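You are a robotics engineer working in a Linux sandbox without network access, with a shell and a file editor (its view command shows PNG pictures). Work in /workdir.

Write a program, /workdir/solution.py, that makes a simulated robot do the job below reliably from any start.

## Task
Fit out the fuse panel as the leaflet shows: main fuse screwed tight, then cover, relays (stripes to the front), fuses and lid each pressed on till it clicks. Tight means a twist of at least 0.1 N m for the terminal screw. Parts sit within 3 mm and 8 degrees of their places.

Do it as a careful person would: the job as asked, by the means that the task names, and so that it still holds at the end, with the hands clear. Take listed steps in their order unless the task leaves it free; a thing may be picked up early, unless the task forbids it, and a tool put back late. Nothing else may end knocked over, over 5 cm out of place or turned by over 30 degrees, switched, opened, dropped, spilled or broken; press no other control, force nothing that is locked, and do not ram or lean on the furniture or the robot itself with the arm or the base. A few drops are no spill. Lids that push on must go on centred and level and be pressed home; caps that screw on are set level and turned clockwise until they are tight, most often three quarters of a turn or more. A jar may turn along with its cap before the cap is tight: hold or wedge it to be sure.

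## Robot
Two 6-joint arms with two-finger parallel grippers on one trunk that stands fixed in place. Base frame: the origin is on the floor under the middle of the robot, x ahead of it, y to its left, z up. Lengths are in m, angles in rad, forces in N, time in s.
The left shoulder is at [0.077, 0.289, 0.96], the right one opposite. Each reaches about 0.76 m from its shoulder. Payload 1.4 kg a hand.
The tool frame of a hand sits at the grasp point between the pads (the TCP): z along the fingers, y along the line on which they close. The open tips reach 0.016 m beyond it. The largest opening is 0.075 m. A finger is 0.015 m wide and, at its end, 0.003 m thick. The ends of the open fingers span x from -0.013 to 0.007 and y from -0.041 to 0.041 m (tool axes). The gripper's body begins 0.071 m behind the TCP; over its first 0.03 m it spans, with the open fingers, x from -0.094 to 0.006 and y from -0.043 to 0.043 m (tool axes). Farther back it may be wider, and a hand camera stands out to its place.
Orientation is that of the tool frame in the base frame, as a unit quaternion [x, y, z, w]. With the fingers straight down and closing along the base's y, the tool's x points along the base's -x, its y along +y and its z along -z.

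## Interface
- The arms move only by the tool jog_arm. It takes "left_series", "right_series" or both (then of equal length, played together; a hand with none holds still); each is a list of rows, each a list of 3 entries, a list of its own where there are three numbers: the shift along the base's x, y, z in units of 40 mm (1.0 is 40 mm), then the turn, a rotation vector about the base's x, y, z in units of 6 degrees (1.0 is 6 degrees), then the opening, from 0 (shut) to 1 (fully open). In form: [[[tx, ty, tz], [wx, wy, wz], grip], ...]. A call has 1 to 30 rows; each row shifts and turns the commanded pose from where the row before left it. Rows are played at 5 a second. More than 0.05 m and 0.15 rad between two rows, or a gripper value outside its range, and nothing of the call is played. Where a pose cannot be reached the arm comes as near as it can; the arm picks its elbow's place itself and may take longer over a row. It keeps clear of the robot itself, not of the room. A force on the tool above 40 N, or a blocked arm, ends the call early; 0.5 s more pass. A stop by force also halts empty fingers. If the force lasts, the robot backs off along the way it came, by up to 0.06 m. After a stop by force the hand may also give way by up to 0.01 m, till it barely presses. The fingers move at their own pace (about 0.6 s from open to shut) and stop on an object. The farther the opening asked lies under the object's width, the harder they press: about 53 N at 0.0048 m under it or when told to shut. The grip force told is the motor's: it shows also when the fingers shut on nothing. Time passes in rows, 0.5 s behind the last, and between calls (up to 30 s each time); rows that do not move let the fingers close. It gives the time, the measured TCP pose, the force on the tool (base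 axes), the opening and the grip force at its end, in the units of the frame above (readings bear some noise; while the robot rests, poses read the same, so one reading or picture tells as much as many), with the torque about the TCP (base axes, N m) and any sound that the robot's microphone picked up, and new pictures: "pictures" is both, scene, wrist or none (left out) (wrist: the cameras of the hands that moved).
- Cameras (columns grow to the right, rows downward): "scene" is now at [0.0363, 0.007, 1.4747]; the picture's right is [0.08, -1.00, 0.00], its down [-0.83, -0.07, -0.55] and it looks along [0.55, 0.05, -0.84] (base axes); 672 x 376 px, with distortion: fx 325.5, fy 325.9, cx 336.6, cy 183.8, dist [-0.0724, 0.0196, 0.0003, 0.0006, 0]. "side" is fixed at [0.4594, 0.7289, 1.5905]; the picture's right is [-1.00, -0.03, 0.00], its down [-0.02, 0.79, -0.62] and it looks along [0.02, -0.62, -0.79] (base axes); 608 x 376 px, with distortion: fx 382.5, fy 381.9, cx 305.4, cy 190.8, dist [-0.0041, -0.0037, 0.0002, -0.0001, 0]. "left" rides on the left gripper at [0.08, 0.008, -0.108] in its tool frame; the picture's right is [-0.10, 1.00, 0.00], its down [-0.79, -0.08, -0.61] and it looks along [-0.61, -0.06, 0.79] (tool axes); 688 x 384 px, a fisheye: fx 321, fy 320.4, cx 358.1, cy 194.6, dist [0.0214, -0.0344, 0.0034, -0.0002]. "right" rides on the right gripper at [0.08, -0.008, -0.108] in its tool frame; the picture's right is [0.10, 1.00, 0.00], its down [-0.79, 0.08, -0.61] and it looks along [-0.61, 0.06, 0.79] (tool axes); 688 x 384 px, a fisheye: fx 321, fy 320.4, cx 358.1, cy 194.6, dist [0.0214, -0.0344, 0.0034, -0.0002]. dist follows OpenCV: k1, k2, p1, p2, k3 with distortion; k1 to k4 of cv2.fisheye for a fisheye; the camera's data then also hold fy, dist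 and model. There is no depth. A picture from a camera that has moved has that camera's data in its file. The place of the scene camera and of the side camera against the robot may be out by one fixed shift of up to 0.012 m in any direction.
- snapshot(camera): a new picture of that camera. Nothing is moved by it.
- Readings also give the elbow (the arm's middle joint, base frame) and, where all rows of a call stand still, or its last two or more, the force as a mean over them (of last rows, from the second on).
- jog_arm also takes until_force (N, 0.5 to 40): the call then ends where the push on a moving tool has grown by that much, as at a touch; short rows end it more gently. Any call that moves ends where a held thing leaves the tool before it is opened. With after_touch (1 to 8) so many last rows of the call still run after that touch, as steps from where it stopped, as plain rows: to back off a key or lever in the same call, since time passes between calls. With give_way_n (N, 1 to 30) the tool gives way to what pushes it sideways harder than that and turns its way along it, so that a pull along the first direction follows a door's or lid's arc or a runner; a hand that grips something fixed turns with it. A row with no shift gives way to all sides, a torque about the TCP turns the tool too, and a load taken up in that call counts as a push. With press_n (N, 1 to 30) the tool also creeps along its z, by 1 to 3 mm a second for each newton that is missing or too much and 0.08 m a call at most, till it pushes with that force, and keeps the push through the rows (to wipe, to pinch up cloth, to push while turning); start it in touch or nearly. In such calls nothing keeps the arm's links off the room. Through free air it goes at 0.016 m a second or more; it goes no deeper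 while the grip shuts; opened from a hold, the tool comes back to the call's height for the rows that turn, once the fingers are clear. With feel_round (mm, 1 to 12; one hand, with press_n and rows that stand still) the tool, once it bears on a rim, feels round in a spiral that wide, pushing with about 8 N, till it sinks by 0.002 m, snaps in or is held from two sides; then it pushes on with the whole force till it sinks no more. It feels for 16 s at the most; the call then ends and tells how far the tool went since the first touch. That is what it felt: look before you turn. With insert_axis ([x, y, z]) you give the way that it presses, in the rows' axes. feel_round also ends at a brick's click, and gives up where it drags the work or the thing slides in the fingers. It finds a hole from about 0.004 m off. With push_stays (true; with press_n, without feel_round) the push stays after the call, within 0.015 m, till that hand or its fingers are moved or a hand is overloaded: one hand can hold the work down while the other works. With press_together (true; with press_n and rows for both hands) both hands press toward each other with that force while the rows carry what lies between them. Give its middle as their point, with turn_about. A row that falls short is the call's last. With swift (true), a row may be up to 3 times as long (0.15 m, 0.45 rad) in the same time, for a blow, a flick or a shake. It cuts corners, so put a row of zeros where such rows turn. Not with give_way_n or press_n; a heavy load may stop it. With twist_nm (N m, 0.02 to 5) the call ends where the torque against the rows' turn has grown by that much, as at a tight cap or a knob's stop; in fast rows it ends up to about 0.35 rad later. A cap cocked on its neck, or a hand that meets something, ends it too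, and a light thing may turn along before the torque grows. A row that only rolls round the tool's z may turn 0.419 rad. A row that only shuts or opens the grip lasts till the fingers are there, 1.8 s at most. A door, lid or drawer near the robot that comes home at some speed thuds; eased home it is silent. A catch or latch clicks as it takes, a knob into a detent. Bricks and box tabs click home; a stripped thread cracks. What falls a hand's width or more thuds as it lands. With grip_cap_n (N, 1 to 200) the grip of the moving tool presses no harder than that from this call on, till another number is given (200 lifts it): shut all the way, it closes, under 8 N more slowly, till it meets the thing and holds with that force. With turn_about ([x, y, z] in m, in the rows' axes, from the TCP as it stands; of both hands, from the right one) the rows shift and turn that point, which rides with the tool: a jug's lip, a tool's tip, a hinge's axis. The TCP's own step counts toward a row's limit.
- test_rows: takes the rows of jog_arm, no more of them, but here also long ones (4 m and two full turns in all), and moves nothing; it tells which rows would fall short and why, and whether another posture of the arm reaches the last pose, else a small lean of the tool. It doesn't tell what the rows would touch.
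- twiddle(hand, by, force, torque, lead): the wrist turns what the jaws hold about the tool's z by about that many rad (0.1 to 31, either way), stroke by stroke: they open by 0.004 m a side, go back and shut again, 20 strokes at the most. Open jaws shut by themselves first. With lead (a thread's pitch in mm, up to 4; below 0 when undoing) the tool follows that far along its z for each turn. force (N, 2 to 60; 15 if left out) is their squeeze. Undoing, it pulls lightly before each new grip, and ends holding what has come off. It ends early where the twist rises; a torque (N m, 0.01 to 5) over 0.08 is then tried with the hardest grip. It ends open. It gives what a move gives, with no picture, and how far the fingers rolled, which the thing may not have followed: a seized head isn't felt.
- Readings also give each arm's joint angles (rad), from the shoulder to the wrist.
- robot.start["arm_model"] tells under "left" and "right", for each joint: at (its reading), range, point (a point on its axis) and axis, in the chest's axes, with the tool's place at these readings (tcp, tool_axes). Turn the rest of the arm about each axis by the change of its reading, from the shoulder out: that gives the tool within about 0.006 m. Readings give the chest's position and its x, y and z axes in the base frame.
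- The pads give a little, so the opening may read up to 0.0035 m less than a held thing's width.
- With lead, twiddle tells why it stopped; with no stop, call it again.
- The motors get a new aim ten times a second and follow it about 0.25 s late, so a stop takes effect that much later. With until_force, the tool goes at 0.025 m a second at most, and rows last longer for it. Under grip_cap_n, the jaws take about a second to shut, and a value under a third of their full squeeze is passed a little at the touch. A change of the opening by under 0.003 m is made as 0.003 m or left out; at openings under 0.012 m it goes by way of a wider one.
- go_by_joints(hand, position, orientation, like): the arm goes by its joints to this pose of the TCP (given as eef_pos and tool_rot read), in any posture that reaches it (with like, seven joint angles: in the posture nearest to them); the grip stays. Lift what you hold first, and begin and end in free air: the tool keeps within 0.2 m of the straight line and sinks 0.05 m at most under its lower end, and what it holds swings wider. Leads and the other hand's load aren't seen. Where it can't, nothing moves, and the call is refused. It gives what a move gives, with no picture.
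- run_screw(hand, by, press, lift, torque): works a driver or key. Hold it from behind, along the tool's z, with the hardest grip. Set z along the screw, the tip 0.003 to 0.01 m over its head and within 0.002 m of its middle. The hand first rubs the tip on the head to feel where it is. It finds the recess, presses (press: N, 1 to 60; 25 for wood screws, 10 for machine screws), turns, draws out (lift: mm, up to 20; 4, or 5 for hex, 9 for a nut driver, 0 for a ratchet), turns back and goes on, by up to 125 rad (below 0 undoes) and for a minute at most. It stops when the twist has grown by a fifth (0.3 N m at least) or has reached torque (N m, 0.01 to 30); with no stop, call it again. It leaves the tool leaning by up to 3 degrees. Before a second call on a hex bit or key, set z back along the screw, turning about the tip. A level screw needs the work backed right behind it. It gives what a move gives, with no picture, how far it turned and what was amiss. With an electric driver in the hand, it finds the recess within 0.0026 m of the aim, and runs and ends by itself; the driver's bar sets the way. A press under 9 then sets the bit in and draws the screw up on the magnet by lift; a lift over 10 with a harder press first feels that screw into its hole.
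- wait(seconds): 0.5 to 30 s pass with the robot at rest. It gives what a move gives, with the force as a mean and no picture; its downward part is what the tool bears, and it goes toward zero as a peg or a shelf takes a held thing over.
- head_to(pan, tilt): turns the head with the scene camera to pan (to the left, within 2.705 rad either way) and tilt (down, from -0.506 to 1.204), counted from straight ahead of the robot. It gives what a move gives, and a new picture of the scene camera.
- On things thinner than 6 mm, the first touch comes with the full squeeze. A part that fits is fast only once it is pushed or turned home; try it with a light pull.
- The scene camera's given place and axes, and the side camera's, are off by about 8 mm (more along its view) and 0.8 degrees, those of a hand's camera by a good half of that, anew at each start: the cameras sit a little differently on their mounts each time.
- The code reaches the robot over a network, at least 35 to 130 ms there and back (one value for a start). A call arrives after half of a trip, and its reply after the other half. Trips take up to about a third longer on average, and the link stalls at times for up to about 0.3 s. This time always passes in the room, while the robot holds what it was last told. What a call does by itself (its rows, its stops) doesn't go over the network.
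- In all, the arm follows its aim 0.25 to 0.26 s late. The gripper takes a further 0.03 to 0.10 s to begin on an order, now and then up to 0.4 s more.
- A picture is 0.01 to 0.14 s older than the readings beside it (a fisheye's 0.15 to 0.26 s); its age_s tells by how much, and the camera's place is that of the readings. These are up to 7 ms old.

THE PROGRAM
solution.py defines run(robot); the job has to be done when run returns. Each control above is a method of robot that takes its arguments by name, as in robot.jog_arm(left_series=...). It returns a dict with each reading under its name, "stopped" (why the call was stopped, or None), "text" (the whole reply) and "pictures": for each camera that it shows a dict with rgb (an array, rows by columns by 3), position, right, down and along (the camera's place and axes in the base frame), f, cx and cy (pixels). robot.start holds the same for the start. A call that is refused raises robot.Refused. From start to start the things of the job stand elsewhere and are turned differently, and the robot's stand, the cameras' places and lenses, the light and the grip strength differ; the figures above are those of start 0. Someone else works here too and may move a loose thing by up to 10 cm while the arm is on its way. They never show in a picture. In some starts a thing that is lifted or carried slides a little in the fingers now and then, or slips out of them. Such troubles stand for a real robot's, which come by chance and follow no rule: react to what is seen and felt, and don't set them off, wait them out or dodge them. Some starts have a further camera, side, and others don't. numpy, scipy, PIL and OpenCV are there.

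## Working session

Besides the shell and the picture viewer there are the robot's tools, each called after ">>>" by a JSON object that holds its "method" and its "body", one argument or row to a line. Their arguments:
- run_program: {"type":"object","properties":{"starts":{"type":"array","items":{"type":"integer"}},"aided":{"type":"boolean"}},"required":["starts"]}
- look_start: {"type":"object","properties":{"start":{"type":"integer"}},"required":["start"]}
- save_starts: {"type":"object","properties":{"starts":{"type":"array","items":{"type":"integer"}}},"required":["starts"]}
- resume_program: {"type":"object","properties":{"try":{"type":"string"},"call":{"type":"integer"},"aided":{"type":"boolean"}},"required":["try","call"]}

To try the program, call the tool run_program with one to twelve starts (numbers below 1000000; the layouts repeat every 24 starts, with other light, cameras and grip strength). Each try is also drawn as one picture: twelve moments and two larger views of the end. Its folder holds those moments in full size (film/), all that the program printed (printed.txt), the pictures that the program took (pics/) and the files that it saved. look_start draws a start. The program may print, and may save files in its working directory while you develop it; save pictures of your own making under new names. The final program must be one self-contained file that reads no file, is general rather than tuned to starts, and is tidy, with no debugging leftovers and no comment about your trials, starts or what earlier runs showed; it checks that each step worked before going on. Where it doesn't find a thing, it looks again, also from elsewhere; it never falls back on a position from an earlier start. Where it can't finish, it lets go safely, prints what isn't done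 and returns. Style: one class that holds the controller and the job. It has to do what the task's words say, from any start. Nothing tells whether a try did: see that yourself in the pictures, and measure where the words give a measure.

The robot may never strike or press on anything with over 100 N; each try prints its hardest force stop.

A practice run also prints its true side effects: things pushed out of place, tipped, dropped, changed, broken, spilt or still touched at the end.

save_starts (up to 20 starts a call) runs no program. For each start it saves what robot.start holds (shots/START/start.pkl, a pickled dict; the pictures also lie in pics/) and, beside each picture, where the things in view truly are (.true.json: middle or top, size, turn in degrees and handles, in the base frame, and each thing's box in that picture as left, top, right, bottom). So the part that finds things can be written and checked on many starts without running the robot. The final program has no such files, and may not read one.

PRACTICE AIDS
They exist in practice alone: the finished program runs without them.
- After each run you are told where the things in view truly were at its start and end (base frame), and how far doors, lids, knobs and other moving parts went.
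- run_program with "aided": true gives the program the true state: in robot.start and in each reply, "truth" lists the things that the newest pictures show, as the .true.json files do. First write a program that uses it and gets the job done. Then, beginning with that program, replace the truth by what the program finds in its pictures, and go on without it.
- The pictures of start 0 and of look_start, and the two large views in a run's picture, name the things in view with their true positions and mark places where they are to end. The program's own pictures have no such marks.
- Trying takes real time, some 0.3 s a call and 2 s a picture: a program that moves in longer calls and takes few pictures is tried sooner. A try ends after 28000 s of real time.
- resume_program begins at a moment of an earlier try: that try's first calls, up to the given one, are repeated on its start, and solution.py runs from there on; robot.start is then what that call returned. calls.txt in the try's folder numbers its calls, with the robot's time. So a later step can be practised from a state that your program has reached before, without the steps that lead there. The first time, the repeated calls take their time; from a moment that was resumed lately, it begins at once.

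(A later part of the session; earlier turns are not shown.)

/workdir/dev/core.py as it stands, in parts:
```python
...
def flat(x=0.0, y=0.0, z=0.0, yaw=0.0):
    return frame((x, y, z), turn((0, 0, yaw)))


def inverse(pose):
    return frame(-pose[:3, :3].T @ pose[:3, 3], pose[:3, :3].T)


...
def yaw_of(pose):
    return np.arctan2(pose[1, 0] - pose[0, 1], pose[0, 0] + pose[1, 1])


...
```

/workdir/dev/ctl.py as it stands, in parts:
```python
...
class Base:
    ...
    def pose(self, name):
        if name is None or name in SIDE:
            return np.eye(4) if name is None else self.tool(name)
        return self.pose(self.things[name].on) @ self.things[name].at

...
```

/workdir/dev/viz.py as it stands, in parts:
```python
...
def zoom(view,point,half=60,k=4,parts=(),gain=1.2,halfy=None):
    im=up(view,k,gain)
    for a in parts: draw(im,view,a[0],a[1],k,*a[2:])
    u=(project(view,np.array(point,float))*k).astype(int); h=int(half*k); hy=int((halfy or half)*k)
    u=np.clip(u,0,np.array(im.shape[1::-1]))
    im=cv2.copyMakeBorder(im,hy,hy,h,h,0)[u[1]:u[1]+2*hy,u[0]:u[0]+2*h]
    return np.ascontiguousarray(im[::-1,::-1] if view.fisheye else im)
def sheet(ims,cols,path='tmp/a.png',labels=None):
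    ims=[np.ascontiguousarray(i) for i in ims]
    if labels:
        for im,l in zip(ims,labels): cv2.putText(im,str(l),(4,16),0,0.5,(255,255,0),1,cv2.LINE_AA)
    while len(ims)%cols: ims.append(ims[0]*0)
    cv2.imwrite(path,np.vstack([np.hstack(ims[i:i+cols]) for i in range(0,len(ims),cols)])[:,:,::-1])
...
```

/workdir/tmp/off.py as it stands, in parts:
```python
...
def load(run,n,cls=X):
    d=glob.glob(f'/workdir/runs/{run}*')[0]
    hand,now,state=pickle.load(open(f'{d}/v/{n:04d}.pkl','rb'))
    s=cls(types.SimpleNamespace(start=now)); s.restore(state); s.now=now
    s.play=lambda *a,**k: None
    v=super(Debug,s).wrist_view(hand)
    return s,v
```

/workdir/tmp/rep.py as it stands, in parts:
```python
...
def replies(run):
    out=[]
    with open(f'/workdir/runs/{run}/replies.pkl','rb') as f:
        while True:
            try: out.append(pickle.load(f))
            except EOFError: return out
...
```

```bash
cd /workdir; cat dev/models.py; cat dev/hook.py
```

```text
from core import *


# ---------------------------------------------------------------- the things of the job (sizes in mm)
PLATE = TABLE + 30 * MM


def panel_model():
    marks = [patch_marks(box((x + dx - 4.1, x + dx + 4.1), (y - 0.9, y + 0.9), 0))
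             for y in (112, 81, 50, 19) for x in (24, -24) for dx in (8.2, -8.2)]
    marks += [patch_marks(box((x + dx - a, x + dx + a), (y + dy - b, y + dy + b), 0))
              for y in (-24, -70) for x in (24, -24)
              for dx, dy, a, b in ((7.9, 0, 0.9, 3.3), (-8, 0, 3.3, 0.9), (0, 8.4, 3.3, 0.9), (0, -8.4, 3.3, 0.9))]
    posts = [box(x, (-123.8, -102.1), (0, 14.3)) for x in ((15.9, 36.8), (-36.8, -15.9))]
    rims = [box(sorted(side * np.array(x)), y, (14.4, 17)) for side in (1, -1) for x, y in
            (((15.9, 36.8), (-123.8, -121.4)), ((15.9, 36.8), (-104.5, -102.1)), ((34.4, 36.8), (-123.8, -102.1)))]
    spots = painted("grey", box(100, (-98, 132), 0), (4, 9, 1), 2) + painted("dark", box(115, 279, (-9, -9)), (2, 9, 1))
    spots += painted("dark", box(90, 279, (-9, -9)), (4, 2, 1))
    spots += [spot for post in posts for spot in painted("yellow", post, (2, 2, 2), 0.5, 4 * MM)]
    return model([box(117.4, 281.2, (-28.1, -8.4)), *posts], marks + [patch_marks(box(104, 268, 0), -1)],
                 [box(104, 268, (-8.4, 0)), *rims], spots)


def rack_model(length):
    top = box(99.5, length - 10, (12, 26))
    return model([box(109.3, length, (0, 12)), top],
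                 spots=painted("wood", top, (2, 6, 1), 1, 2 * MM) + painted("wood", top, (5, 2, 1), 1, 2 * MM))


def fuse_model(colour):
    body = box(27.2, 7.6, (0, 19.8))
    return model([body, box(28.8, 8.7, (19.8, 21.8))], plain=[box(24.4, 1, (-12.5, 0))],
                 spots=painted(colour, box(27.2, 7.6, (1, 21.8)), (3, 2, 2), 0.5))


def relay_model(colour):
    body = box(27.5, 27.5, (1.3, 26))
    return model([body], [patch_marks(box((-11.8, -7.4), 23.2, (26, 26)))], [box(22, 18, (-11, 1.3))],
                 painted(colour, box((-6, 13), 26, (26, 26)), (3, 3, 1)))


def main_fuse_model():
    body = box(27.8, 18.6, (-3.6, 10))
    return model([body, box((13.9, 34), 16.2, (0, 1)), box((-34, -13.9), 16.2, (0, 1))],
                 [ring_marks(x, 0, 1, 3.3, 0) for x in (25.5, -25.5)], spots=painted("purple", body, (4, 3, 2), 2))


def tray_model():
    board = box(89.6, (-80, 29.5), (0, 12))
    rests = [box(x, 27.4, (12, 20)) for x in ((16.1, 23.7), (-23.7, -16.1))]
    return model([board, box(79.2, (-71.9, -44.1), (12, 17.8)), *rests],
                 spots=painted("wood", board, (2, 6, 1), 1, 2 * MM) + painted("wood", board, (5, 2, 1), 1, 2 * MM))


def screw_model():
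    return model(plain=[box(9, 9, (0, 4.5)), box(5, 5, (-11.5, 0))])


def cover_model():
    body = box(81, 28.8, (0, 29.3))
    return model([body], spots=painted("red", body, (6, 3, 2)))


def lid_model():
    handle = box(12.3, 69.4, (46.3, 63.9))
    spots = painted("slate", box(12.3, 69.4, (60, 60)), (2, 6, 1), 2) + painted("tint", box(0, 110, (60, 60)), (1, 2, 1))
    spots += painted("tint", box(90, 240, (46, 46)), (4, 6, 1)) + painted("table", box(170, 330, (25, 25)), (2, 5, 1))
    return model([handle], [box_marks(box(111, 275, (0, 46.3)))], spots=spots)


def driver_model():
    return model(plain=[box(50, 50, (0, 40)), box(40, 40, (40, 104))],
                 spots=painted("red", box(16, 16, (98, 98)), (3, 3, 1), 2) + painted("dark", box(34, 34, (5, 32)), (3, 3, 2)))


def leaflet_model():
    sheet = joined((frame(rotation=turn((0, 22 * DEG, 0))), model(plain=[box((0, 60), 440, (0, 340))])))
    sheet.spots = painted("white", box((5, 5), 410, 0), (1, 12, 1)) + painted("table", box((-12, -12), 410, 0), (1, 12, 1))
    sheet.spots += painted("white", box((20, 70), 415, 0), (3, 2, 1), 0.5) + painted("table", box((0, 50), 480, 0), (3, 2, 1), 0.5)
    return sheet
import sys, os, pickle, time, traceback
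from viz import *
np.set_printoptions(linewidth=220,suppress=True,precision=2,floatmode='fixed')
class Spy:
    def __init__(s,robot,owner): s._r=robot; s.start=robot.start; s.Refused=robot.Refused; s.n=0; s.owner=owner
    def __getattr__(s,k):
        f=getattr(s._r,k)
        def g(**kw):
            r=f(**kw)
            if k!='test_rows': s.n+=1
            s.owner.called(k,kw,r); return r
        return g
def fmt(w):
    if isinstance(w,(float,np.floating)): return f'{w:.2f}' if abs(w)>=0.1 or w==0 else f'{w:.4f}'
    return str(w)
class Debug:
    verbose=True
    def begin(s,robot):
        s.robot=Spy(robot,s); s.views=0; s.truth={}; s.tag=''; s.t0=time.time()
    def note(s,*w):
        with open('dbg.txt','a') as f: print(f'[{s.robot.n}]',*[fmt(x) for x in w],file=f)
    def called(s,k,kw,r):
        extra=[l for l in r['text'].split('\n') if not l.startswith(('left_','right_','chest','head','t:','truth')) and 'joints allow' not in l and l.strip()]
        if extra or r.get('stopped'): s.note('   <<',k,r.get('t'),r.get('stopped') or '',' | '.join(extra)[:400])
        for t in r.get('truth') or []: s.truth[(t['name'],)]=t
        s.last_truth=r.get('truth') or getattr(s,'last_truth',[])
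        with open('replies.pkl','ab') as f: pickle.dump((s.robot.n,k,kw,{a:b for a,b in r.items() if a!='pictures'}),f)
    def wrist_view(s,hand):
        v=super().wrist_view(hand); v.n=s.robot.n
        os.makedirs('v',exist_ok=True)
        pic=dict(s.now['pictures'][hand]); 
        pickle.dump((hand,dict(s.now,pictures={hand:pic}),s.state()),open(f'v/{v.n:04d}.pkl','wb'))
        return v
    def shown(s,view,part,pose,blockers=()):
        if not hasattr(view,'im'): view.im=up(view,2,1.15)
        if len(part.marks): draw(view.im,view,part,pose,2,blockers=blockers)
        os.makedirs('v',exist_ok=True)
        cv2.imwrite(f'v/{getattr(view,"n",s.robot.n):04d}.jpg',(view.im[::-1,::-1] if view.fisheye else view.im)[:,:,::-1],[1,88])
    def state(s):
        d={k:v for k,v in s.__dict__.items() if k not in('robot','now','things','t0')}
        d['things']={k:{a:b for a,b in t.__dict__.items() if a!='model'} for k,t in s.things.items()}
        return d
    def restore(s,d):
        d=dict(d); T=d.pop('things'); s.__dict__.update(d)
        for k,t in T.items(): s.things[k].__dict__.update(t)
    def checkpoint(s,name):
        pickle.dump((s.robot.n,s.state()),open(f'ck_{name}.pkl','wb')); s.note('CHECKPOINT',name,'call',s.robot.n,'t',s.now['t'],'real',time.time()-s.t0)
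    def resume(s,run,name):
        n,d=pickle.load(open(f'/workdir/runs/{run}/ck_{name}.pkl','rb')); d.pop('truth',None); s.restore(d); s.robot.n=n
    def tell(s,*names):
        for t in s.last_truth:
            if any(n in t['name'] for n in names): s.note('   truth',t['name'],t['centre'],'yaw',t['yaw'],'tilt',t['tilt'],t['foot_top_z'])
    def force(s,hand,label=''):
        r=s.now; T=inverse(s.pose('panel'))@s.tool(hand)
        s.note(label,'t',r['t'],'tip',carry(T,[0,0,0.016])*1e3,'F',np.array(r.get(hand+'_mean force',r[hand+'_contact_force'])),'M',np.array(r[hand+'_ft_torque']),'open',r[hand+'_opening']*1e3,r[hand+'_finger_force'])
```

```bash
cd /workdir; cat dev/ctl.py
```

```text
from models import *

CAMERA_MOUNT = {"right": frame((0.0800, -0.0077, -0.1070), turn((-0.534, -0.484, 1.4157))),
                "left": frame((0.0800, 0.0078, -0.1060), turn((-0.496, -0.547, 1.6020)))}
JITTER = spread(0.8, 0.17)
FUSE_RACK = (("orange", "green", "orange", "yellow"), ("yellow", "blue", "green", "red"))
RELAY_RACK = (("white", "blue"), ("white", "brown"))


class Trouble(Exception):
    pass


class Base:
    def __init__(self, robot):
        self.robot = robot
        self.now = robot.start
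        self.grip = {hand: 1.0 for hand in SIDE}
        self.aim = {hand: self.reading(hand) for hand in SIDE}
        self.errors = {hand: ARM_GUESS.copy() for hand in SIDE}
        self.doubt = {hand: np.diag(ARM_DOUBT ** 2) for hand in SIDE}
        self.local = {hand: np.eye(4) for hand in SIDE}
        self.mount = dict(CAMERA_MOUNT)
        self.things = {}
        self.add("panel", panel_model(), at=flat(z=PLATE))
        for name, part in (("fuse rack", rack_model(159.3)), ("relay rack", rack_model(119.6)), ("tray", tray_model()),
                           ("cover", cover_model()), ("lid", lid_model()), ("screwdriver", driver_model()),
                           ("leaflet", leaflet_model())):
            self.add(name, part, at=flat(z=TABLE))
        self.add("main fuse", main_fuse_model(), "tray", flat(0, 0, 20 * MM))
        for k, x in enumerate((22, -22)):
            self.add(f"screw {k}", screw_model(), "tray", flat(x * MM, -58 * MM, 23.5 * MM))
        for r, row in enumerate(FUSE_RACK):
            for c, colour in enumerate(row):
                self.add(f"fuse {r}{c}", fuse_model(colour), "fuse rack", flat(0.024 - 0.048 * r, 0.054 - 0.036 * c, 0.026))
        for r, row in enumerate(RELAY_RACK):
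            for c, colour in enumerate(row):
                self.add(f"relay {r}{c}", relay_model(colour), "relay rack", flat(0.026 - 0.052 * r, 0.03 - 0.06 * c, 0.026, c * (2 * r - 1) * np.pi / 2))

    def note(self, *words):
        pass

    # ------------------------------------------------------------ what is where
    def add(self, name, part, on=None, at=None):
        self.things[name] = SimpleNamespace(name=name, model=part, on=on, at=at)

    def pose(self, name):
        if name is None or name in SIDE:
            return np.eye(4) if name is None else self.tool(name)
        return self.pose(self.things[name].on) @ self.things[name].at

    def root(self, name):
        on = self.things[name].on
        return name if on is None or on in SIDE else self.root(on)

    def attach(self, name, on, pose=None):
        thing = self.things[name]
        thing.on, thing.at = on, inverse(self.pose(on)) @ (self.pose(name) if pose is None else pose)

    def assembly(self, name, without=()):
        return joined((np.eye(4), self.things[name].model), *[(thing.at, self.assembly(thing.name, without))
                      for thing in self.things.values() if thing.on == name and thing.name not in without])

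    def held(self, hand):
        return next((thing for thing in self.things.values() if thing.on == hand), None)

    def obstacles(self, without=()):
        boxes = [(self.pose(name) @ inner, corners) for name, thing in self.things.items()
                 if thing.on not in SIDE and name not in without for inner, corners in thing.model.boxes]
        if self.things["lid"].on not in SIDE and "lid" not in without:
            boxes.append((self.pose("lid"), box(111, 275, (0, 46.3))))
        return boxes

    # ------------------------------------------------------------ the arms
    def reading(self, hand):
        return frame(self.now[f"{hand}_eef_pos"], Rotation.from_quat(self.now[f"{hand}_tool_rot"]).as_matrix())

    def opening(self, hand):
        return self.now[f"{hand}_opening"]

    def tool(self, hand):
        return self.local[hand] @ true_tool(hand, self.reading(hand), self.errors[hand])

    def as_read(self, hand, goal):
        """What the arm reads when its tool is truly at goal."""
        goal = read = inverse(self.local[hand]) @ goal
        for _ in range(4):
            read = nudged(read, gap(true_tool(hand, read, self.errors[hand]), goal))
        return read

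    def play(self, hand, poses, still=0, grips=None, **options):
        """Takes the hand's aim through poses (as read), one a row."""
        poses = [self.aim[hand], *poses]
        steps = [gap(a, b) for a, b in zip(poses, poses[1:])] + [np.zeros(6)] * still
        grips = grips or [self.grip[hand]] * len(steps)
        rows = [[(step[:3] / 0.04).tolist(), (step[3:] / (6 * DEG)).tolist(), float(grip)] for step, grip in zip(steps, grips)]
        self.grip[hand], self.aim[hand] = grips[-1], poses[-1]
        pictures = {"pictures": options.pop("pictures")} if "pictures" in options else {}
        while rows:
            batch, rows = rows[:30], rows[30:]
            self.now = self.robot.jog_arm(**{f"{hand}_series": batch}, **options, **({} if rows else pictures))
            if self.now["stopped"]:
                self.trim(hand, 1)
                break
        return self.now["stopped"]

    def trim(self, hand, share):
        """Takes up a share of the gap that sag and friction leave between the aim and the arm."""
        self.aim[hand] = nudged(self.aim[hand], share * gap(self.aim[hand], self.reading(hand)))

    def set_opening(self, hand, opening):
        self.grip[hand] = float(np.clip(opening / FULL_OPENING, 0, 1))
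        self.play(hand, [], 2)

    def move(self, hand, goal, step=0.02, trim=0.6, **options):
        self.trim(hand, trim)
        return self.play(hand, straight(self.aim[hand], self.as_read(hand, goal), step), **options)

    def miss(self, hand, goal, point=(0, 0, 0.016)):
        return gap(self.tool(hand) @ frame(point), goal @ frame(point))

    def clearance(self, hand, tools, opening, boxes, load=None):
        points, room = hand_points(opening)
        if load is not None:
            extra = carry(load.at, box_points(load.model))
            points, room = np.vstack([points, extra]), np.r_[room, np.zeros(len(extra))]
        return min((distances(carry(tool, points), boxes) - room).min() for tool in tools)

    def travel(self, hand, goal):
        """Goes to goal over the top of whatever is in the way."""
        self.trim(hand, 0.7)
        start, end, boxes = self.aim[hand], self.as_read(hand, goal), self.obstacles()
        best = None
        for lift in (0, 0.015, 0.03, 0.05, 0.075, 0.1, 0.13):
            height = min(start[2, 3], end[2, 3]) + lift
            up, down = (raised(pose, max(height - pose[2, 3], 0)) for pose in (start, end))
            across = swept(hand, up, down)
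            truly = [true_tool(hand, pose, self.errors[hand]) for pose in across]
            tools = [pose for a, b in zip(truly, truly[1:]) for pose in straight(a, b, 0.012)] or truly
            room = self.clearance(hand, tools, max(self.opening(hand), self.grip[hand] * FULL_OPENING), boxes, self.held(hand))
            if best is None or room > best[0]:
                best = room, (straight(start, up) if height > start[2, 3] else []) + across + (straight(down, end) if height > end[2, 3] else [])
            if room > 0.02:
                break
        self.note("travel room", best[0] / MM, "lift", lift)
        path = [start]
        for pose in best[1]:
            path += straight(path[-1], arm_chain(hand, within_limits(hand, pose))[0], 0.045, 0.14)
        if self.play(hand, path[1:]):
            raise Trouble(f"the {hand} arm was stopped on its way: {self.now['stopped']}")

    def park(self, hand):
        goal = leaning((0.25, -0.47 * SIDE[hand], 0.97))
        self.travel(hand, goal)

    # ------------------------------------------------------------ seeing
    def wrist_view(self, hand):
        self.play(hand, [], 1, pictures="wrist")
        view = make_view(self.now["pictures"][hand])
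        view.hand, view.read, view.opening = hand, self.reading(hand), self.opening(hand)
        self.aim_view(view, self.tool(hand))
        hulls = hand_hulls(view.opening)
        view.shade = np.zeros(view.rgb.shape[:2], np.float32)
        for hull in hulls:
            self.shade(view, carry(self.tool(hand), hull))
        return view

    def aim_view(self, view, tool):
        view.pose = tool @ self.mount[view.hand]
        view.blockers = [hull_solid(carry(tool, hull), 0.8 * MM) for hull in hand_hulls(view.opening)]

    def shade(self, view, points):
        middles = (points[:, None] + points[None]).reshape(-1, 3) / 2
        cv2.fillConvexPoly(view.shade, cv2.convexHull(np.round(project(view, middles)).astype(np.int32)), 1.0)

    def find_mount(self, hand):
        """Finds where the hand's camera truly sits, from the outline of the fingers in its pictures."""
        tool, doubt, found = np.eye(4), spread(6, 0.5), 0
        for opening in (0.075, 0.04, 0.02, 0.06, 0.03):
            self.set_opening(hand, opening)
            view = self.wrist_view(hand)
            view.pose, view.blockers = CAMERA_MOUNT[hand], []
            shifts = [(0, 0, 0)] if found else [(0, 0, 0), *(np.vstack([np.eye(3), -np.eye(3)]) * 7 * MM)]
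            fits = [fit_edges(view, finger_model(view.opening), tool, doubt, start=frame(shift) @ tool,
                              reaches=(4, 3, 2, 2) if found else (14, 10, 7, 5, 3, 2, 2)) for shift in shifts]
            fit = max(fits, key=lambda fit: fit.match)
            self.note("mount", hand, fit.match, gap(np.eye(4), fit.pose) / MM)
            if fit.match > 0.65:
                tool, doubt, found = fit.pose, np.linalg.inv(np.linalg.inv(doubt) + fit.information), found + 1
            if found == 2:
                self.mount[hand] = inverse(tool) @ CAMERA_MOUNT[hand]
                return
        raise Trouble(f"the {hand} camera does not show the fingers")

    def survey(self):
        self.now = self.robot.head_to(pan=0.0, tilt=0.95)
        view = make_view(self.now["pictures"]["scene"])
        view.shade = np.zeros(view.rgb.shape[:2], np.float32)
        for name in ("panel", "leaflet", "screwdriver", "fuse rack", "relay rack", "tray", "cover", "lid"):
            thing, part = self.things[name], self.assembly(name)
            yaws = np.arange(-30, 31, 2) if name in ("panel", "leaflet") else np.arange(-180, 180, 6)
            pose, score = search(view, part, flat(0.58, 0, thing.at[2, 3]), np.array([0.33, 0.56]), yaws * DEG, 3 * MM)
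            self.note("survey", name, pose[:2, 3], yaw_of(pose) / DEG, score)
            thing.at = pose
            for inner, corners in part.boxes:
                self.shade(view, carry(pose @ inner, np.array(np.meshgrid(*corners.T)).reshape(3, -1).T))

    def blockers(self, without):
        return [planes for name, thing in self.things.items() if name not in without and self.root(name) not in without
                and name not in ("leaflet",) for planes in solids_of(thing.model, self.pose(name), -0.5 * MM)]

    def locate(self, view, name, without=(), span=None):
        """Fits a thing that stands on the table to a hand's picture, and learns from it how the arm errs."""
        hand, thing, part = view.hand, self.things[name], self.assembly(name, without)
        errors, before = self.errors[hand], self.local[hand]
        self.local[hand] = np.eye(4)
        tool = true_tool(hand, view.read, errors)
        self.aim_view(view, tool)
        slopes = np.array([gap(tool, true_tool(hand, view.read, errors + 1e-6 * row)) / 1e-6 for row in np.eye(len(errors))]).T
        blockers = self.blockers([name]) + [planes for other in without for planes in solids_of(self.things[other].model, self.pose(other), -1 * MM)]
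        starts = [(thing.at, (5, 4, 3, 2, 2))]
        if span:
            yaws = yaw_of(thing.at) + (np.arange(-6, 7, 2) if name == "panel" else np.arange(-45, 46, 5)) * DEG
            for height in (-0.012, 0, 0.012) if name == "panel" else (0,):
                starts.append((search(view, part, raised(thing.at, height), span, yaws, 2 * MM)[0], (12, 9, 6, 4, 3, 2, 2)))
        best = None
        for start, reaches in starts:
            prior = thing.at if name == "panel" else start
            over = lever(tool[:3, 3], prior[:3, 3])
            doubt = over @ (slopes @ self.doubt[hand] @ slopes.T + JITTER) @ over.T
            if name != "panel":
                doubt += spread(np.array([6, 6, 0.2]), np.array([0.1, 0.1, 4]))
            fit = fit_edges(view, part, prior, doubt, blockers, start, reaches)
            if best is None or fit.count * fit.match > best[0].count * best[0].match:
                best = fit, prior, over, doubt
        fit, prior, over, doubt = best
        self.note("locate", name, fit.match, fit.count, gap(thing.at, fit.pose)[:3] / MM, gap(thing.at, fit.pose)[3:] / DEG)
        self.shown(view, part, fit.pose, blockers)
        if fit.match < 0.5 or fit.count < 30:
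            self.local[hand] = before
            self.aim_view(view, self.tool(hand))
            return False
        gain = self.doubt[hand] @ (over @ slopes).T @ np.linalg.inv(doubt)
        self.errors[hand] = errors - gain @ gap(prior, fit.pose)
        self.doubt[hand] = self.doubt[hand] - gain @ (doubt - np.linalg.inv(np.linalg.inv(doubt) + fit.information)) @ gain.T
        seen = true_tool(hand, view.read, self.errors[hand]) @ inverse(tool) @ fit.pose
        if name != "panel":
            thing.at = flat(seen[0, 3], seen[1, 3], thing.at[2, 3], yaw_of(seen))
        self.local[hand] = thing.at @ inverse(seen)
        self.aim_view(view, self.tool(hand))
        return True

    def shown(self, view, part, pose, blockers=()):
        pass

    def reachable(self, hand, goal):
        return joint_margin(hand, self.as_read(hand, goal))

    def learn_arm(self, hand):
        """Looks at the panel from a few sides."""
        panel, side, learnt = self.pose("panel"), SIDE[hand], 0
        for x, y, z, heading, tilt in ((-30, 20, 140, 10, 10), (-10, 40, 90, 45, 25), (-10, 60, 70, -25, 30), (0, 20, 60, 20, 45),
                                       (-60, 0, 170, 0, 15), (-40, 80, 110, 30, 20), (-20, 0, 100, 0, 30)):
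            place = carry(panel, np.array([x, -side * y, z]) * MM)
            goal = next((pose for pose in (leaning(place, side * heading * DEG, (tilt + more) * DEG) for more in range(0, 40, 5))
                         if self.reachable(hand, pose) > 0.1), None)
            if goal is None:
                continue
            self.travel(hand, goal)
            learnt += self.locate(self.wrist_view(hand), "panel", span=0.05 if learnt < 2 else None)
            if learnt == 4:
                return
        raise Trouble(f"the {hand} camera does not find the panel")
```

```bash
cd /workdir; cat dev/job.py; cat tmp/t27.py; cat tmp/off.py tmp/crop.py tmp/rep.py dev/viz.py dev/measure.py
```

```text
from ctl import *

# For each kind of part: its top, how deep the fingers take it, and (heading of the hand, width) of its grasps.
KINDS = {
    "main": (10.0, 9.0, ((0, 18.6), (180, 18.6))),
    "screw": (4.5, 5.0, tuple((yaw, 11.0) for yaw in range(0, 360, 15))),
    "cover": (29.3, 15.0, ((0, 28.8), (180, 28.8))),
    "relay": (26.0, 14.0, tuple((yaw, 27.5) for yaw in (0, 90, 180, 270))),
    "fuse": (21.8, 13.0, ((0, 8.7), (180, 8.7))),
    "lid": (63.9, 13.0, ((0, 69.4), (180, 69.4))),
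}


CORNER = np.array([6, 0, 17.3]) * MM


def kind(name):
    return name.split()[0]


def pinch(floor, ahead, heading, tilt):
    """The tool pose at which the fingers' lowest corner is at the height floor and so far ahead of the z axis."""
    tool = leaning((0, 0, 0), 0, tilt)
    corner = carry(tool, CORNER)
    return flat(yaw=heading) @ frame(np.array([ahead, 0, floor]) - corner) @ tool


def grasp_of(name, heading, tilt):
    top, depth, _ = KINDS[kind(name)]
    ahead = -2.0 if kind(name) == "screw" else (depth / 2 * np.tan(tilt) - 6 / np.cos(tilt))
    return pinch((top - depth) * MM, ahead * MM, heading, tilt)


class Job(Base):
    def fit_part(self, view, name, doubt, reaches=(5, 4, 3, 2, 2)):
        prior = self.pose(name)
        blockers = [planes for other, thing in self.things.items() if other not in (name, "leaflet")
                    for planes in solids_of(thing.model, self.pose(other), 0.3 * MM)]
        fit = fit_edges(view, self.things[name].model, prior, doubt, blockers, reaches=reaches)
        change = gap(np.eye(4), inverse(prior) @ fit.pose)
        self.note("fit", name, fit.match, fit.count, change[:3] / MM, change[3:] / DEG)
        self.shown(view, self.things[name].model, fit.pose, blockers)
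        return fit

    def plan(self, name, seats, hands=tuple(SIDE)):
        pose, boxes, options = self.pose(name), self.obstacles([name]), []
        for hand in hands:
            for heading, width in KINDS[kind(name)][2]:
                for tilt in np.arange(0, 51, 5) * DEG:
                    grasp = grasp_of(name, heading * DEG, tilt)
                    first = min(self.reachable(hand, raised(pose @ grasp, lift)) for lift in (0, 0.04))
                    for seat in seats if first > 0.05 else ():
                        margin = min(first, *[self.reachable(hand, raised(seat @ grasp, lift)) for lift in (0, 0.04)])
                        if margin > 0.05:
                            cost = 4 * max(0.45 - margin, 0) + abs(tilt - 15 * DEG)
                            options.append(SimpleNamespace(hand=hand, grasp=grasp, seat=seat, width=width * MM, cost=cost, tilt=tilt, margin=margin, heading=heading))
        for option in sorted(options, key=lambda option: option.cost):
            option.opening = min(option.width + 10 * MM, FULL_OPENING)
            room = self.clearance(option.hand, [pose @ option.grasp, option.seat @ option.grasp], option.opening, boxes)
            if room > 0.5 * MM:
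                self.note("plan", name, option.hand, "heading", option.heading, "tilt", option.tilt / DEG, "margin", option.margin, "room", room / MM)
                return option

    def overlook(self, hand, name):
        """Finds a thing that stands on the table with the hand's camera."""
        place = self.pose(name)[:3, 3] + (0, 0, 0.1)
        away = place - arm_base(hand)
        heading = np.arctan2(away[1], away[0])
        goal = next(pose for pose in (leaning(place - back * away, heading, tilt * DEG) for back in (0.05, 0.1, 0.15, 0.2, 0.25) for tilt in (5, 10, 15, 20, 25, 30))
                    if self.reachable(hand, pose) > 0.15)
        self.travel(hand, goal)
        return self.locate(self.wrist_view(hand), name, span=0.05)

    def look(self, hand, name, **options):
        view = self.wrist_view(hand)
        self.locate(view, name, **options)
        return view

    def pick(self, name, plan):
        hand, root = plan.hand, self.root(name)
        self.set_opening(hand, plan.opening)
        self.travel(hand, raised(self.pose(name) @ plan.grasp, 0.035))
        view = self.look(hand, root)
        if len(self.things[name].model.marks) and name != root:
            fit = self.fit_part(view, name, spread(np.array([1.5, 1, 0.2]), np.array([0.3, 0.3, 2]), self.pose(name)[:3, :3]))
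            self.attach(name, root, fit.pose)
        depth = KINDS[kind(name)][1] * MM
        self.move(hand, raised(self.pose(name) @ plan.grasp, depth + 3 * MM))
        self.look(hand, root)
        self.move(hand, raised(self.pose(name) @ plan.grasp, 2.5 * MM), 5 * MM)
        self.move(hand, self.pose(name) @ plan.grasp, 5 * MM)
        self.note("miss", self.miss(hand, self.pose(name) @ plan.grasp)[:3] / MM)
        self.set_opening(hand, 0)
        self.force(hand, "shut")
        view = self.look(hand, root, without=[name] if name != root else [])
        self.note("miss", self.miss(hand, self.pose(name) @ plan.grasp)[:3] / MM)
        self.attach(name, hand)
        self.in_hand(view, name)
        self.move(hand, raised(self.tool(hand), 0.035), 8 * MM)
        self.force(hand, "lifted")
        self.in_hand(self.look(hand, root) if name != root else self.wrist_view(hand), name)

    def in_hand(self, view, name):
        if len(self.things[name].model.marks):
            fit = self.fit_part(view, name, spread(np.array([1.0, 1.0, 1.0]), np.array([1, 2, 1]), self.tool(view.hand)[:3, :3]))
            self.attach(name, view.hand, fit.pose)

    def off_seat(self, name, seat, label=""):
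        off = gap(np.eye(4), inverse(seat) @ self.pose(name))
        self.note(label, "off seat", off[:3] / MM, off[3:] / DEG)
        return off

    def arc(self, hand, axis, floor, tilt, first, last, step=0.12):
        count = int(abs(last - first) / step) + 1
        return [self.as_read(hand, axis @ pinch(floor, -0.7 * MM, heading, tilt)) for heading in np.linspace(first, last, count + 1)[1:]]

    def twist(self, hand, axis):
        """The torque with which the work resists a clockwise turn about the upright axis."""
        force = np.array(self.now.get(f"{hand}_mean force", self.now[f"{hand}_contact_force"]))
        return self.now[f"{hand}_ft_torque"][2] + np.cross(self.tool(hand)[:3, 3] - axis[:3, 3], force)[2]
from off import *
import os, measure
V=[]
for f in sorted(os.listdir(glob.glob('../runs/019*')[0]+'/v')):
    s,v=load('019',int(f[:4])); V.append(v)
P=s.pose('panel'); print(P[:3,3],yaw_of(P)/DEG, s.pose('screwdriver')[:3,3])
W=P@inverse(flat(0.465,0.010,0.770))
D=W@flat(0.399,-0.404,0.74,-15*DEG)
for run,n in(('017',100),('017',103)):
    s2,v=load(run,n); V.append(v)
ims=[]
for v in (V[0],V[3],V[4],V[5],V[6]):
    part=model([box(46,46,(0,44)),box(33,33,(44,103))])
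    ims.append(zoom(v,D[:3,3]+(0,0,.055),60,2.5,[(part,D@flat(0,0.003))],halfy=100,gain=1.6))
sheet(ims,5,'a.png')
import sys,glob; sys.path.insert(0,'/workdir/dev')
from job import *
from hook import *
import types
class X(Debug,Job):
    def note(s,*w):
        if s.verbose: print(*[fmt(x) for x in w])
    def shown(s,*a,**k): pass
def load(run,n,cls=X):
    d=glob.glob(f'/workdir/runs/{run}*')[0]
    hand,now,state=pickle.load(open(f'{d}/v/{n:04d}.pkl','rb'))
    s=cls(types.SimpleNamespace(start=now)); s.restore(state); s.now=now
    s.play=lambda *a,**k: None
    v=super(Debug,s).wrist_view(hand)
    return s,v
import sys,cv2,numpy as np,glob
# usage: crop.py run n1 n2 ... [--box x0,y0,x1,y1] [--cols k] [--k zoom]
a=sys.argv[1:]; opt={'--box':'400,130,960,560','--cols':'2','--k':'1'}
for k in list(opt):
    if k in a: i=a.index(k); opt[k]=a[i+1]; del a[i:i+2]
run=glob.glob(f'/workdir/runs/{a[0]}*')[0]; x0,y0,x1,y1=map(int,opt['--box'].split(',')); c=int(opt['--cols']); k=float(opt['--k'])
ims=[]
for n in a[1:]:
    im=cv2.imread(f'{run}/v/{int(n):04d}.jpg')[y0:y1,x0:x1].copy(); im=cv2.resize(im,None,fx=k,fy=k,interpolation=cv2.INTER_AREA if k<1 else cv2.INTER_CUBIC); cv2.putText(im,n,(4,16),0,0.5,(0,255,255),1,cv2.LINE_AA); ims.append(im)
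while len(ims)%c: ims.append(ims[0]*0)
cv2.imwrite('/workdir/tmp/a.png',np.vstack([np.hstack(ims[i:i+c]) for i in range(0,len(ims),c)]))
import sys; sys.path.insert(0,'/workdir/dev')
from hook import *
def replies(run):
    out=[]
    with open(f'/workdir/runs/{run}/replies.pkl','rb') as f:
        while True:
            try: out.append(pickle.load(f))
            except EOFError: return out
def rd(r,h): return frame(r[f"{h}_eef_pos"], Rotation.from_quat(r[f"{h}_tool_rot"]).as_matrix())
from core import *
import pickle, json
def up(view,k=2.0,gain=1.2):
    return np.ascontiguousarray(np.clip(cv2.resize(view.rgb,None,fx=k,fy=k,interpolation=cv2.INTER_CUBIC)*gain,0,255).astype(np.uint8))
def draw(im,view,part,pose,k=2.0,col=(0,255,0),blockers=()):
    m=visible_marks(view,part,pose,blockers)
    for u in project(view,carry(pose,m[:,:3])):
        cv2.circle(im,tuple(int(round(v*16)) for v in (u+.5)*k-.5),int(16*max(1,k/3.5)),col,-1,cv2.LINE_AA,4)
    return im
def zoom(view,point,half=60,k=4,parts=(),gain=1.2,halfy=None):
    im=up(view,k,gain)
    for a in parts: draw(im,view,a[0],a[1],k,*a[2:])
    u=(project(view,np.array(point,float))*k).astype(int); h=int(half*k); hy=int((halfy or half)*k)
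    u=np.clip(u,0,np.array(im.shape[1::-1]))
    im=cv2.copyMakeBorder(im,hy,hy,h,h,0)[u[1]:u[1]+2*hy,u[0]:u[0]+2*h]
    return np.ascontiguousarray(im[::-1,::-1] if view.fisheye else im)
def sheet(ims,cols,path='tmp/a.png',labels=None):
    ims=[np.ascontiguousarray(i) for i in ims]
    if labels:
        for im,l in zip(ims,labels): cv2.putText(im,str(l),(4,16),0,0.5,(255,255,0),1,cv2.LINE_AA)
    while len(ims)%cols: ims.append(ims[0]*0)
    cv2.imwrite(path,np.vstack([np.hstack(ims[i:i+cols]) for i in range(0,len(ims),cols)])[:,:,::-1])
def ortho(view,pose,z,size,res):
    a=np.arange(size[0]/2,-size[0]/2,-res); b=np.arange(size[1]/2,-size[1]/2,-res)
    A,B=np.meshgrid(a,b,indexing='ij')
    return sample(view.rgb,project(view,carry(pose,np.stack([A,B,A*0+z],-1))))
def grid(im,size,res,step=0.005):
    im=np.ascontiguousarray(np.clip(im,0,255).astype(np.uint8))
    for a in np.arange(-0.2,0.2001,step):
        for b in np.arange(-0.2,0.2001,step):
            big=abs(a/step/4-round(a/step/4))<.01 and abs(b/step/4-round(b/step/4))<.01
            cv2.circle(im,(int(round((size[1]/2-b)/res)),int(round((size[0]/2-a)/res))),2 if big else 0,(255,0,0) if abs(a)+abs(b)<1e-6 else (0,255,255),-1)
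    return im
import sys; sys.path.insert(0,'/workdir/dev')
from viz import *
np.set_printoptions(linewidth=200,suppress=True,precision=2)
def load(run,tag):
    L=pickle.load(open(f'/workdir/runs/{run}/log.pkl','rb'))
    out=[]
    for r in L:
        if r['tag'] in tag.split(',') and r.get('pictures'):
            v=make_view(r['pictures'][r['hand']]); v.hand=r['hand']; v.r=r
            v.read=frame(r[v.hand+'_eef_pos'],Rotation.from_quat(r[v.hand+'_tool_rot']).as_matrix())
            v.pose0=v.pose.copy()
            out.append(v)
    return out
def finger_block(v):
    # rough occluder for shut fingers and body in tool frame
    T=v.pose@inverse(inverse(v.read)@v.pose0)
    return [solid(T,box((-60,8),(-6,6),(-10,18))),solid(T,box((-60,8),(-16,16),(-30,-10))),solid(T,box((-90,10),(-30,30),(-80,-30))),solid(T,box((-90,15),(-60,60),(-120,-62)))]
def bundle(views,poses,f,p,free,reaches=(4,3,2,2,1.5,1.5),doubt=(10e-3,0.05),verbose=True):
    """views fixed, poses[i] object pose for view i; f(p)->model"""
    p=dict(p); poses=[x.copy() for x in poses]; n=len(free)
    for reach in reaches:
        M=f(p); D=[]
        for k in free:
            q=dict(p); q[k]+=1e-4; m2=f(q).marks
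            D.append((m2[:,:3]-M.marks[:,:3])/1e-4 if len(m2)==len(M.marks) else M.marks[:,:3]*0)
        D=np.array(D).reshape(n,len(M.marks),3)
        rows=[]
        for i,(v,P) in enumerate(zip(views,poses)):
            pts=carry(P,M.marks[:,:3]); sh=in_picture(v,project(v,pts))
            sh[sh]=~hidden(v.pose[:3,3],pts[sh],solids_of(M,P,0.1*MM)+finger_block(v))
            marks=M.marks[sh]
            if len(marks)<5: continue
            _,normals,offsets,strength=edge_profiles(v,marks,P,int(np.ceil(reach)))
            peaks=(strength[:,1:-1]>=strength[:,:-2])&(strength[:,1:-1]>strength[:,2:])
            liking=peaks*np.sqrt(strength[:,1:-1])*np.exp(-0.5*(offsets[1:-1]/(0.8*reach))**2)
            best,r=liking.argmax(1)+1,np.arange(len(marks))
            b,t,a=(strength[r,best+k] for k in(-1,0,1))
            found=offsets[best]+0.25*(b-a)/np.minimum(b-2*t+a,-1e-9)
            trust=peaks.any(1)*np.clip((t-0.03)/0.12,0,1)
            sl=pixel_slopes(v,marks,P,normals)
            J=np.zeros((len(marks),n+6*len(views))); J[:,n+6*i:n+6*i+6]=sl
            J[:,:n]=np.einsum('kmj,mj->mk',D[:,sh]@P[:3,:3].T,sl[:,:3])
            rows.append((J,found,trust))
        J=np.vstack([r[0] for r in rows]); found=np.concatenate([r[1] for r in rows]); trust=np.concatenate([r[2] for r in rows])
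        reg=np.r_[[1/2.0**2]*n,np.tile(np.r_[[1/doubt[0]**2]*3,[1/doubt[1]**2]*3],len(views))]
        step=np.zeros(J.shape[1])
        for w in(reach,reach/2,reach/3,reach/3):
            W=trust/(1+((found-J@step)/w)**2)**2
            H=J.T@(J*W[:,None])+np.diag(reg); step=np.linalg.solve(H,J.T@(W*found))
        for k,d in zip(free,step): p[k]+=d
        poses=[nudged(P,step[n+6*i:n+6*i+6]) for i,P in enumerate(poses)]
    e=found-J@step; good=(trust>0.15)&(np.abs(e)<0.8)
    sd=np.sqrt(np.diag(np.linalg.inv(H)))[:n]*0.4
    if verbose:
        print('match',round(good.mean(),2),'rms',round(np.sqrt((e[good]**2).mean()),2))
        print(', '.join(f'{k}={p[k]:.2f}({s:.2f})' for k,s in zip(free,sd)))
    return p,poses
```

```bash
cd /workdir/tmp; cat > t28.py <<'E'
from off import *
import os, measure
V=[]
for f in sorted(os.listdir(glob.glob('../runs/019*')[0]+'/v')):
    if f.endswith('pkl'):
        s,v=load('019',int(f[:4])); V.append(v)
P=s.pose('panel'); print(P[:3,3],yaw_of(P)/DEG, s.pose('screwdriver')[:3,3])
W=P@inverse(flat(0.465,0.010,0.770))
D=W@flat(0.399,-0.404,0.74,-15*DEG)
for run,n in(('017',100),('017',103)):
    s2,v=load(run,n); V.append(v)
ims=[]
for v in V:
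    ims.append(zoom(v,D[:3,3]+(0,0,.055),60,3,[],halfy=90,gain=1.8))
    print(inverse(D)@v.pose[:,3])
sheet(ims,4,'a.png')
E
python t28.py; ls ../runs; grep -h -A12 -i '"screwdriver' ../shots/16/pics/*scene*.true.json | head -60
```

```text
[0.44 0.02 0.77] 0.0 [ 0.38 -0.40  0.74]
[-0.12 -0.01  0.19  1.00]
[-0.04 -0.09  0.16  1.00]
[-0.07  0.07  0.16  1.00]
[-0.13 -0.01  0.12  1.00]
[-0.08 -0.01  0.25  1.00]
[-0.18  0.09  0.21  1.00]
[-0.24  0.12  0.17  1.00]
003_start1
004_start1
005_start16
006_start1
006_start10
006_start16
007_start16
008_start0
008_start1
008_start10
008_start11
008_start2
008_start3
008_start4
008_start5
008_start6
008_start7
008_start8
008_start9
009_start16
010_start16
011_start16
012_start16
013_start16
014_start16
015_start16
016_start16
017_start16
018_start16
019_start16
```

View /workdir/tmp/a.png

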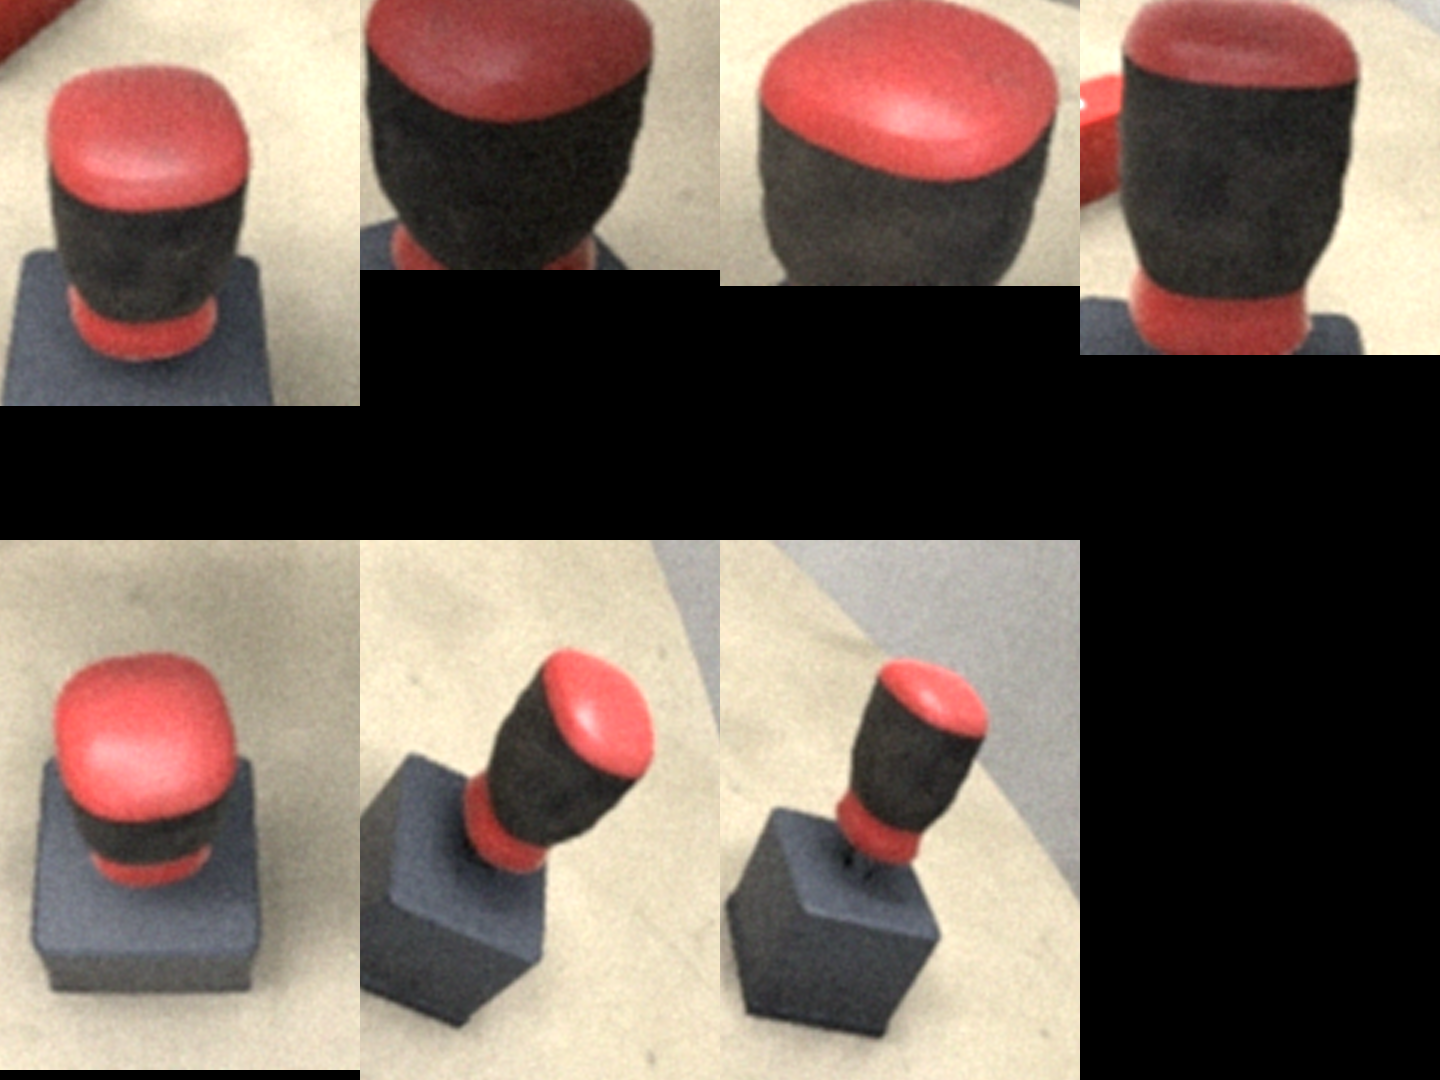

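```bash
cd /workdir/tmp; cat > t29.py <<'E'
from rep import *
R=replies('019_start16')
seen={}
for n,k,kw,r in R:
    for t in r.get('truth') or []: seen[t['name']]=t
for k,t in seen.items():
    if 'driver' in k or 'screw' in k or 'stand' in k: print(t)
print(list(seen))
for i in range(12):
    L=pickle.load(open(f'../runs/008_start{i}/log.pkl','rb'))
    for r in L:
        tt=[t for t in r.get('truth') or [] if 'driver' in t['name']]
        if tt: print(i,[(t['name'],t['centre'],t['yaw'],t['tilt'],t['foot_top_z']) for t in tt]); break
E
python t29.py; cat > t28.py <<'E'
from off import *
import os, measure
V=[]
for run,n in(('017',100),('017',103)):
    s,v=load(run,n); V.append(v)
P=s.pose('panel')
W=P@inverse(flat(0.465,0.010,0.770))
D=W@flat(0.399,-0.404,0.74,-15*DEG)
ims=[]
for v in V:
    ims.append(zoom(v,D[:3,3]+(0,0,.055),55,7,[],halfy=75,gain=2.2))
sheet(ims,2,'a.png')
E
python t28.py
```

```text
{'name': 'terminal screw', 'centre': [0.49, -0.103, 0.787], 'size': [0.011, 0.011, 0.016], 'yaw': -133.0, 'tilt': 0, 'foot_top_z': [0.779, 0.795]}
{'name': 'stubby screwdriver', 'centre': [0.399, -0.404, 0.794], 'size': [0.095, 0.036, 0.033], 'yaw': -105.0, 'tilt': 84, 'foot_top_z': [0.745, 0.843], 'handles': [[0.4, -0.401, 0.82]]}
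['main fuse', 'green fuse', 'yellow fuse', 'red fuse', 'orange fuse', 'blue fuse', 'blue relay', 'white relay', 'brown relay', 'terminal screw', 'terminal cover', 'fuse panel lid', 'stubby screwdriver']
2 [('stubby screwdriver', [0.371, -0.386, 0.794], -126.0, 84, [0.745, 0.843])]
4 [('stubby screwdriver', [0.424, -0.319, 0.794], -105.0, 84, [0.745, 0.843])]
5 [('stubby screwdriver', [0.502, -0.435, 0.794], -60.0, 84, [0.745, 0.843])]
7 [('stubby screwdriver', [0.522, -0.407, 0.794], -87.0, 84, [0.745, 0.843])]
```

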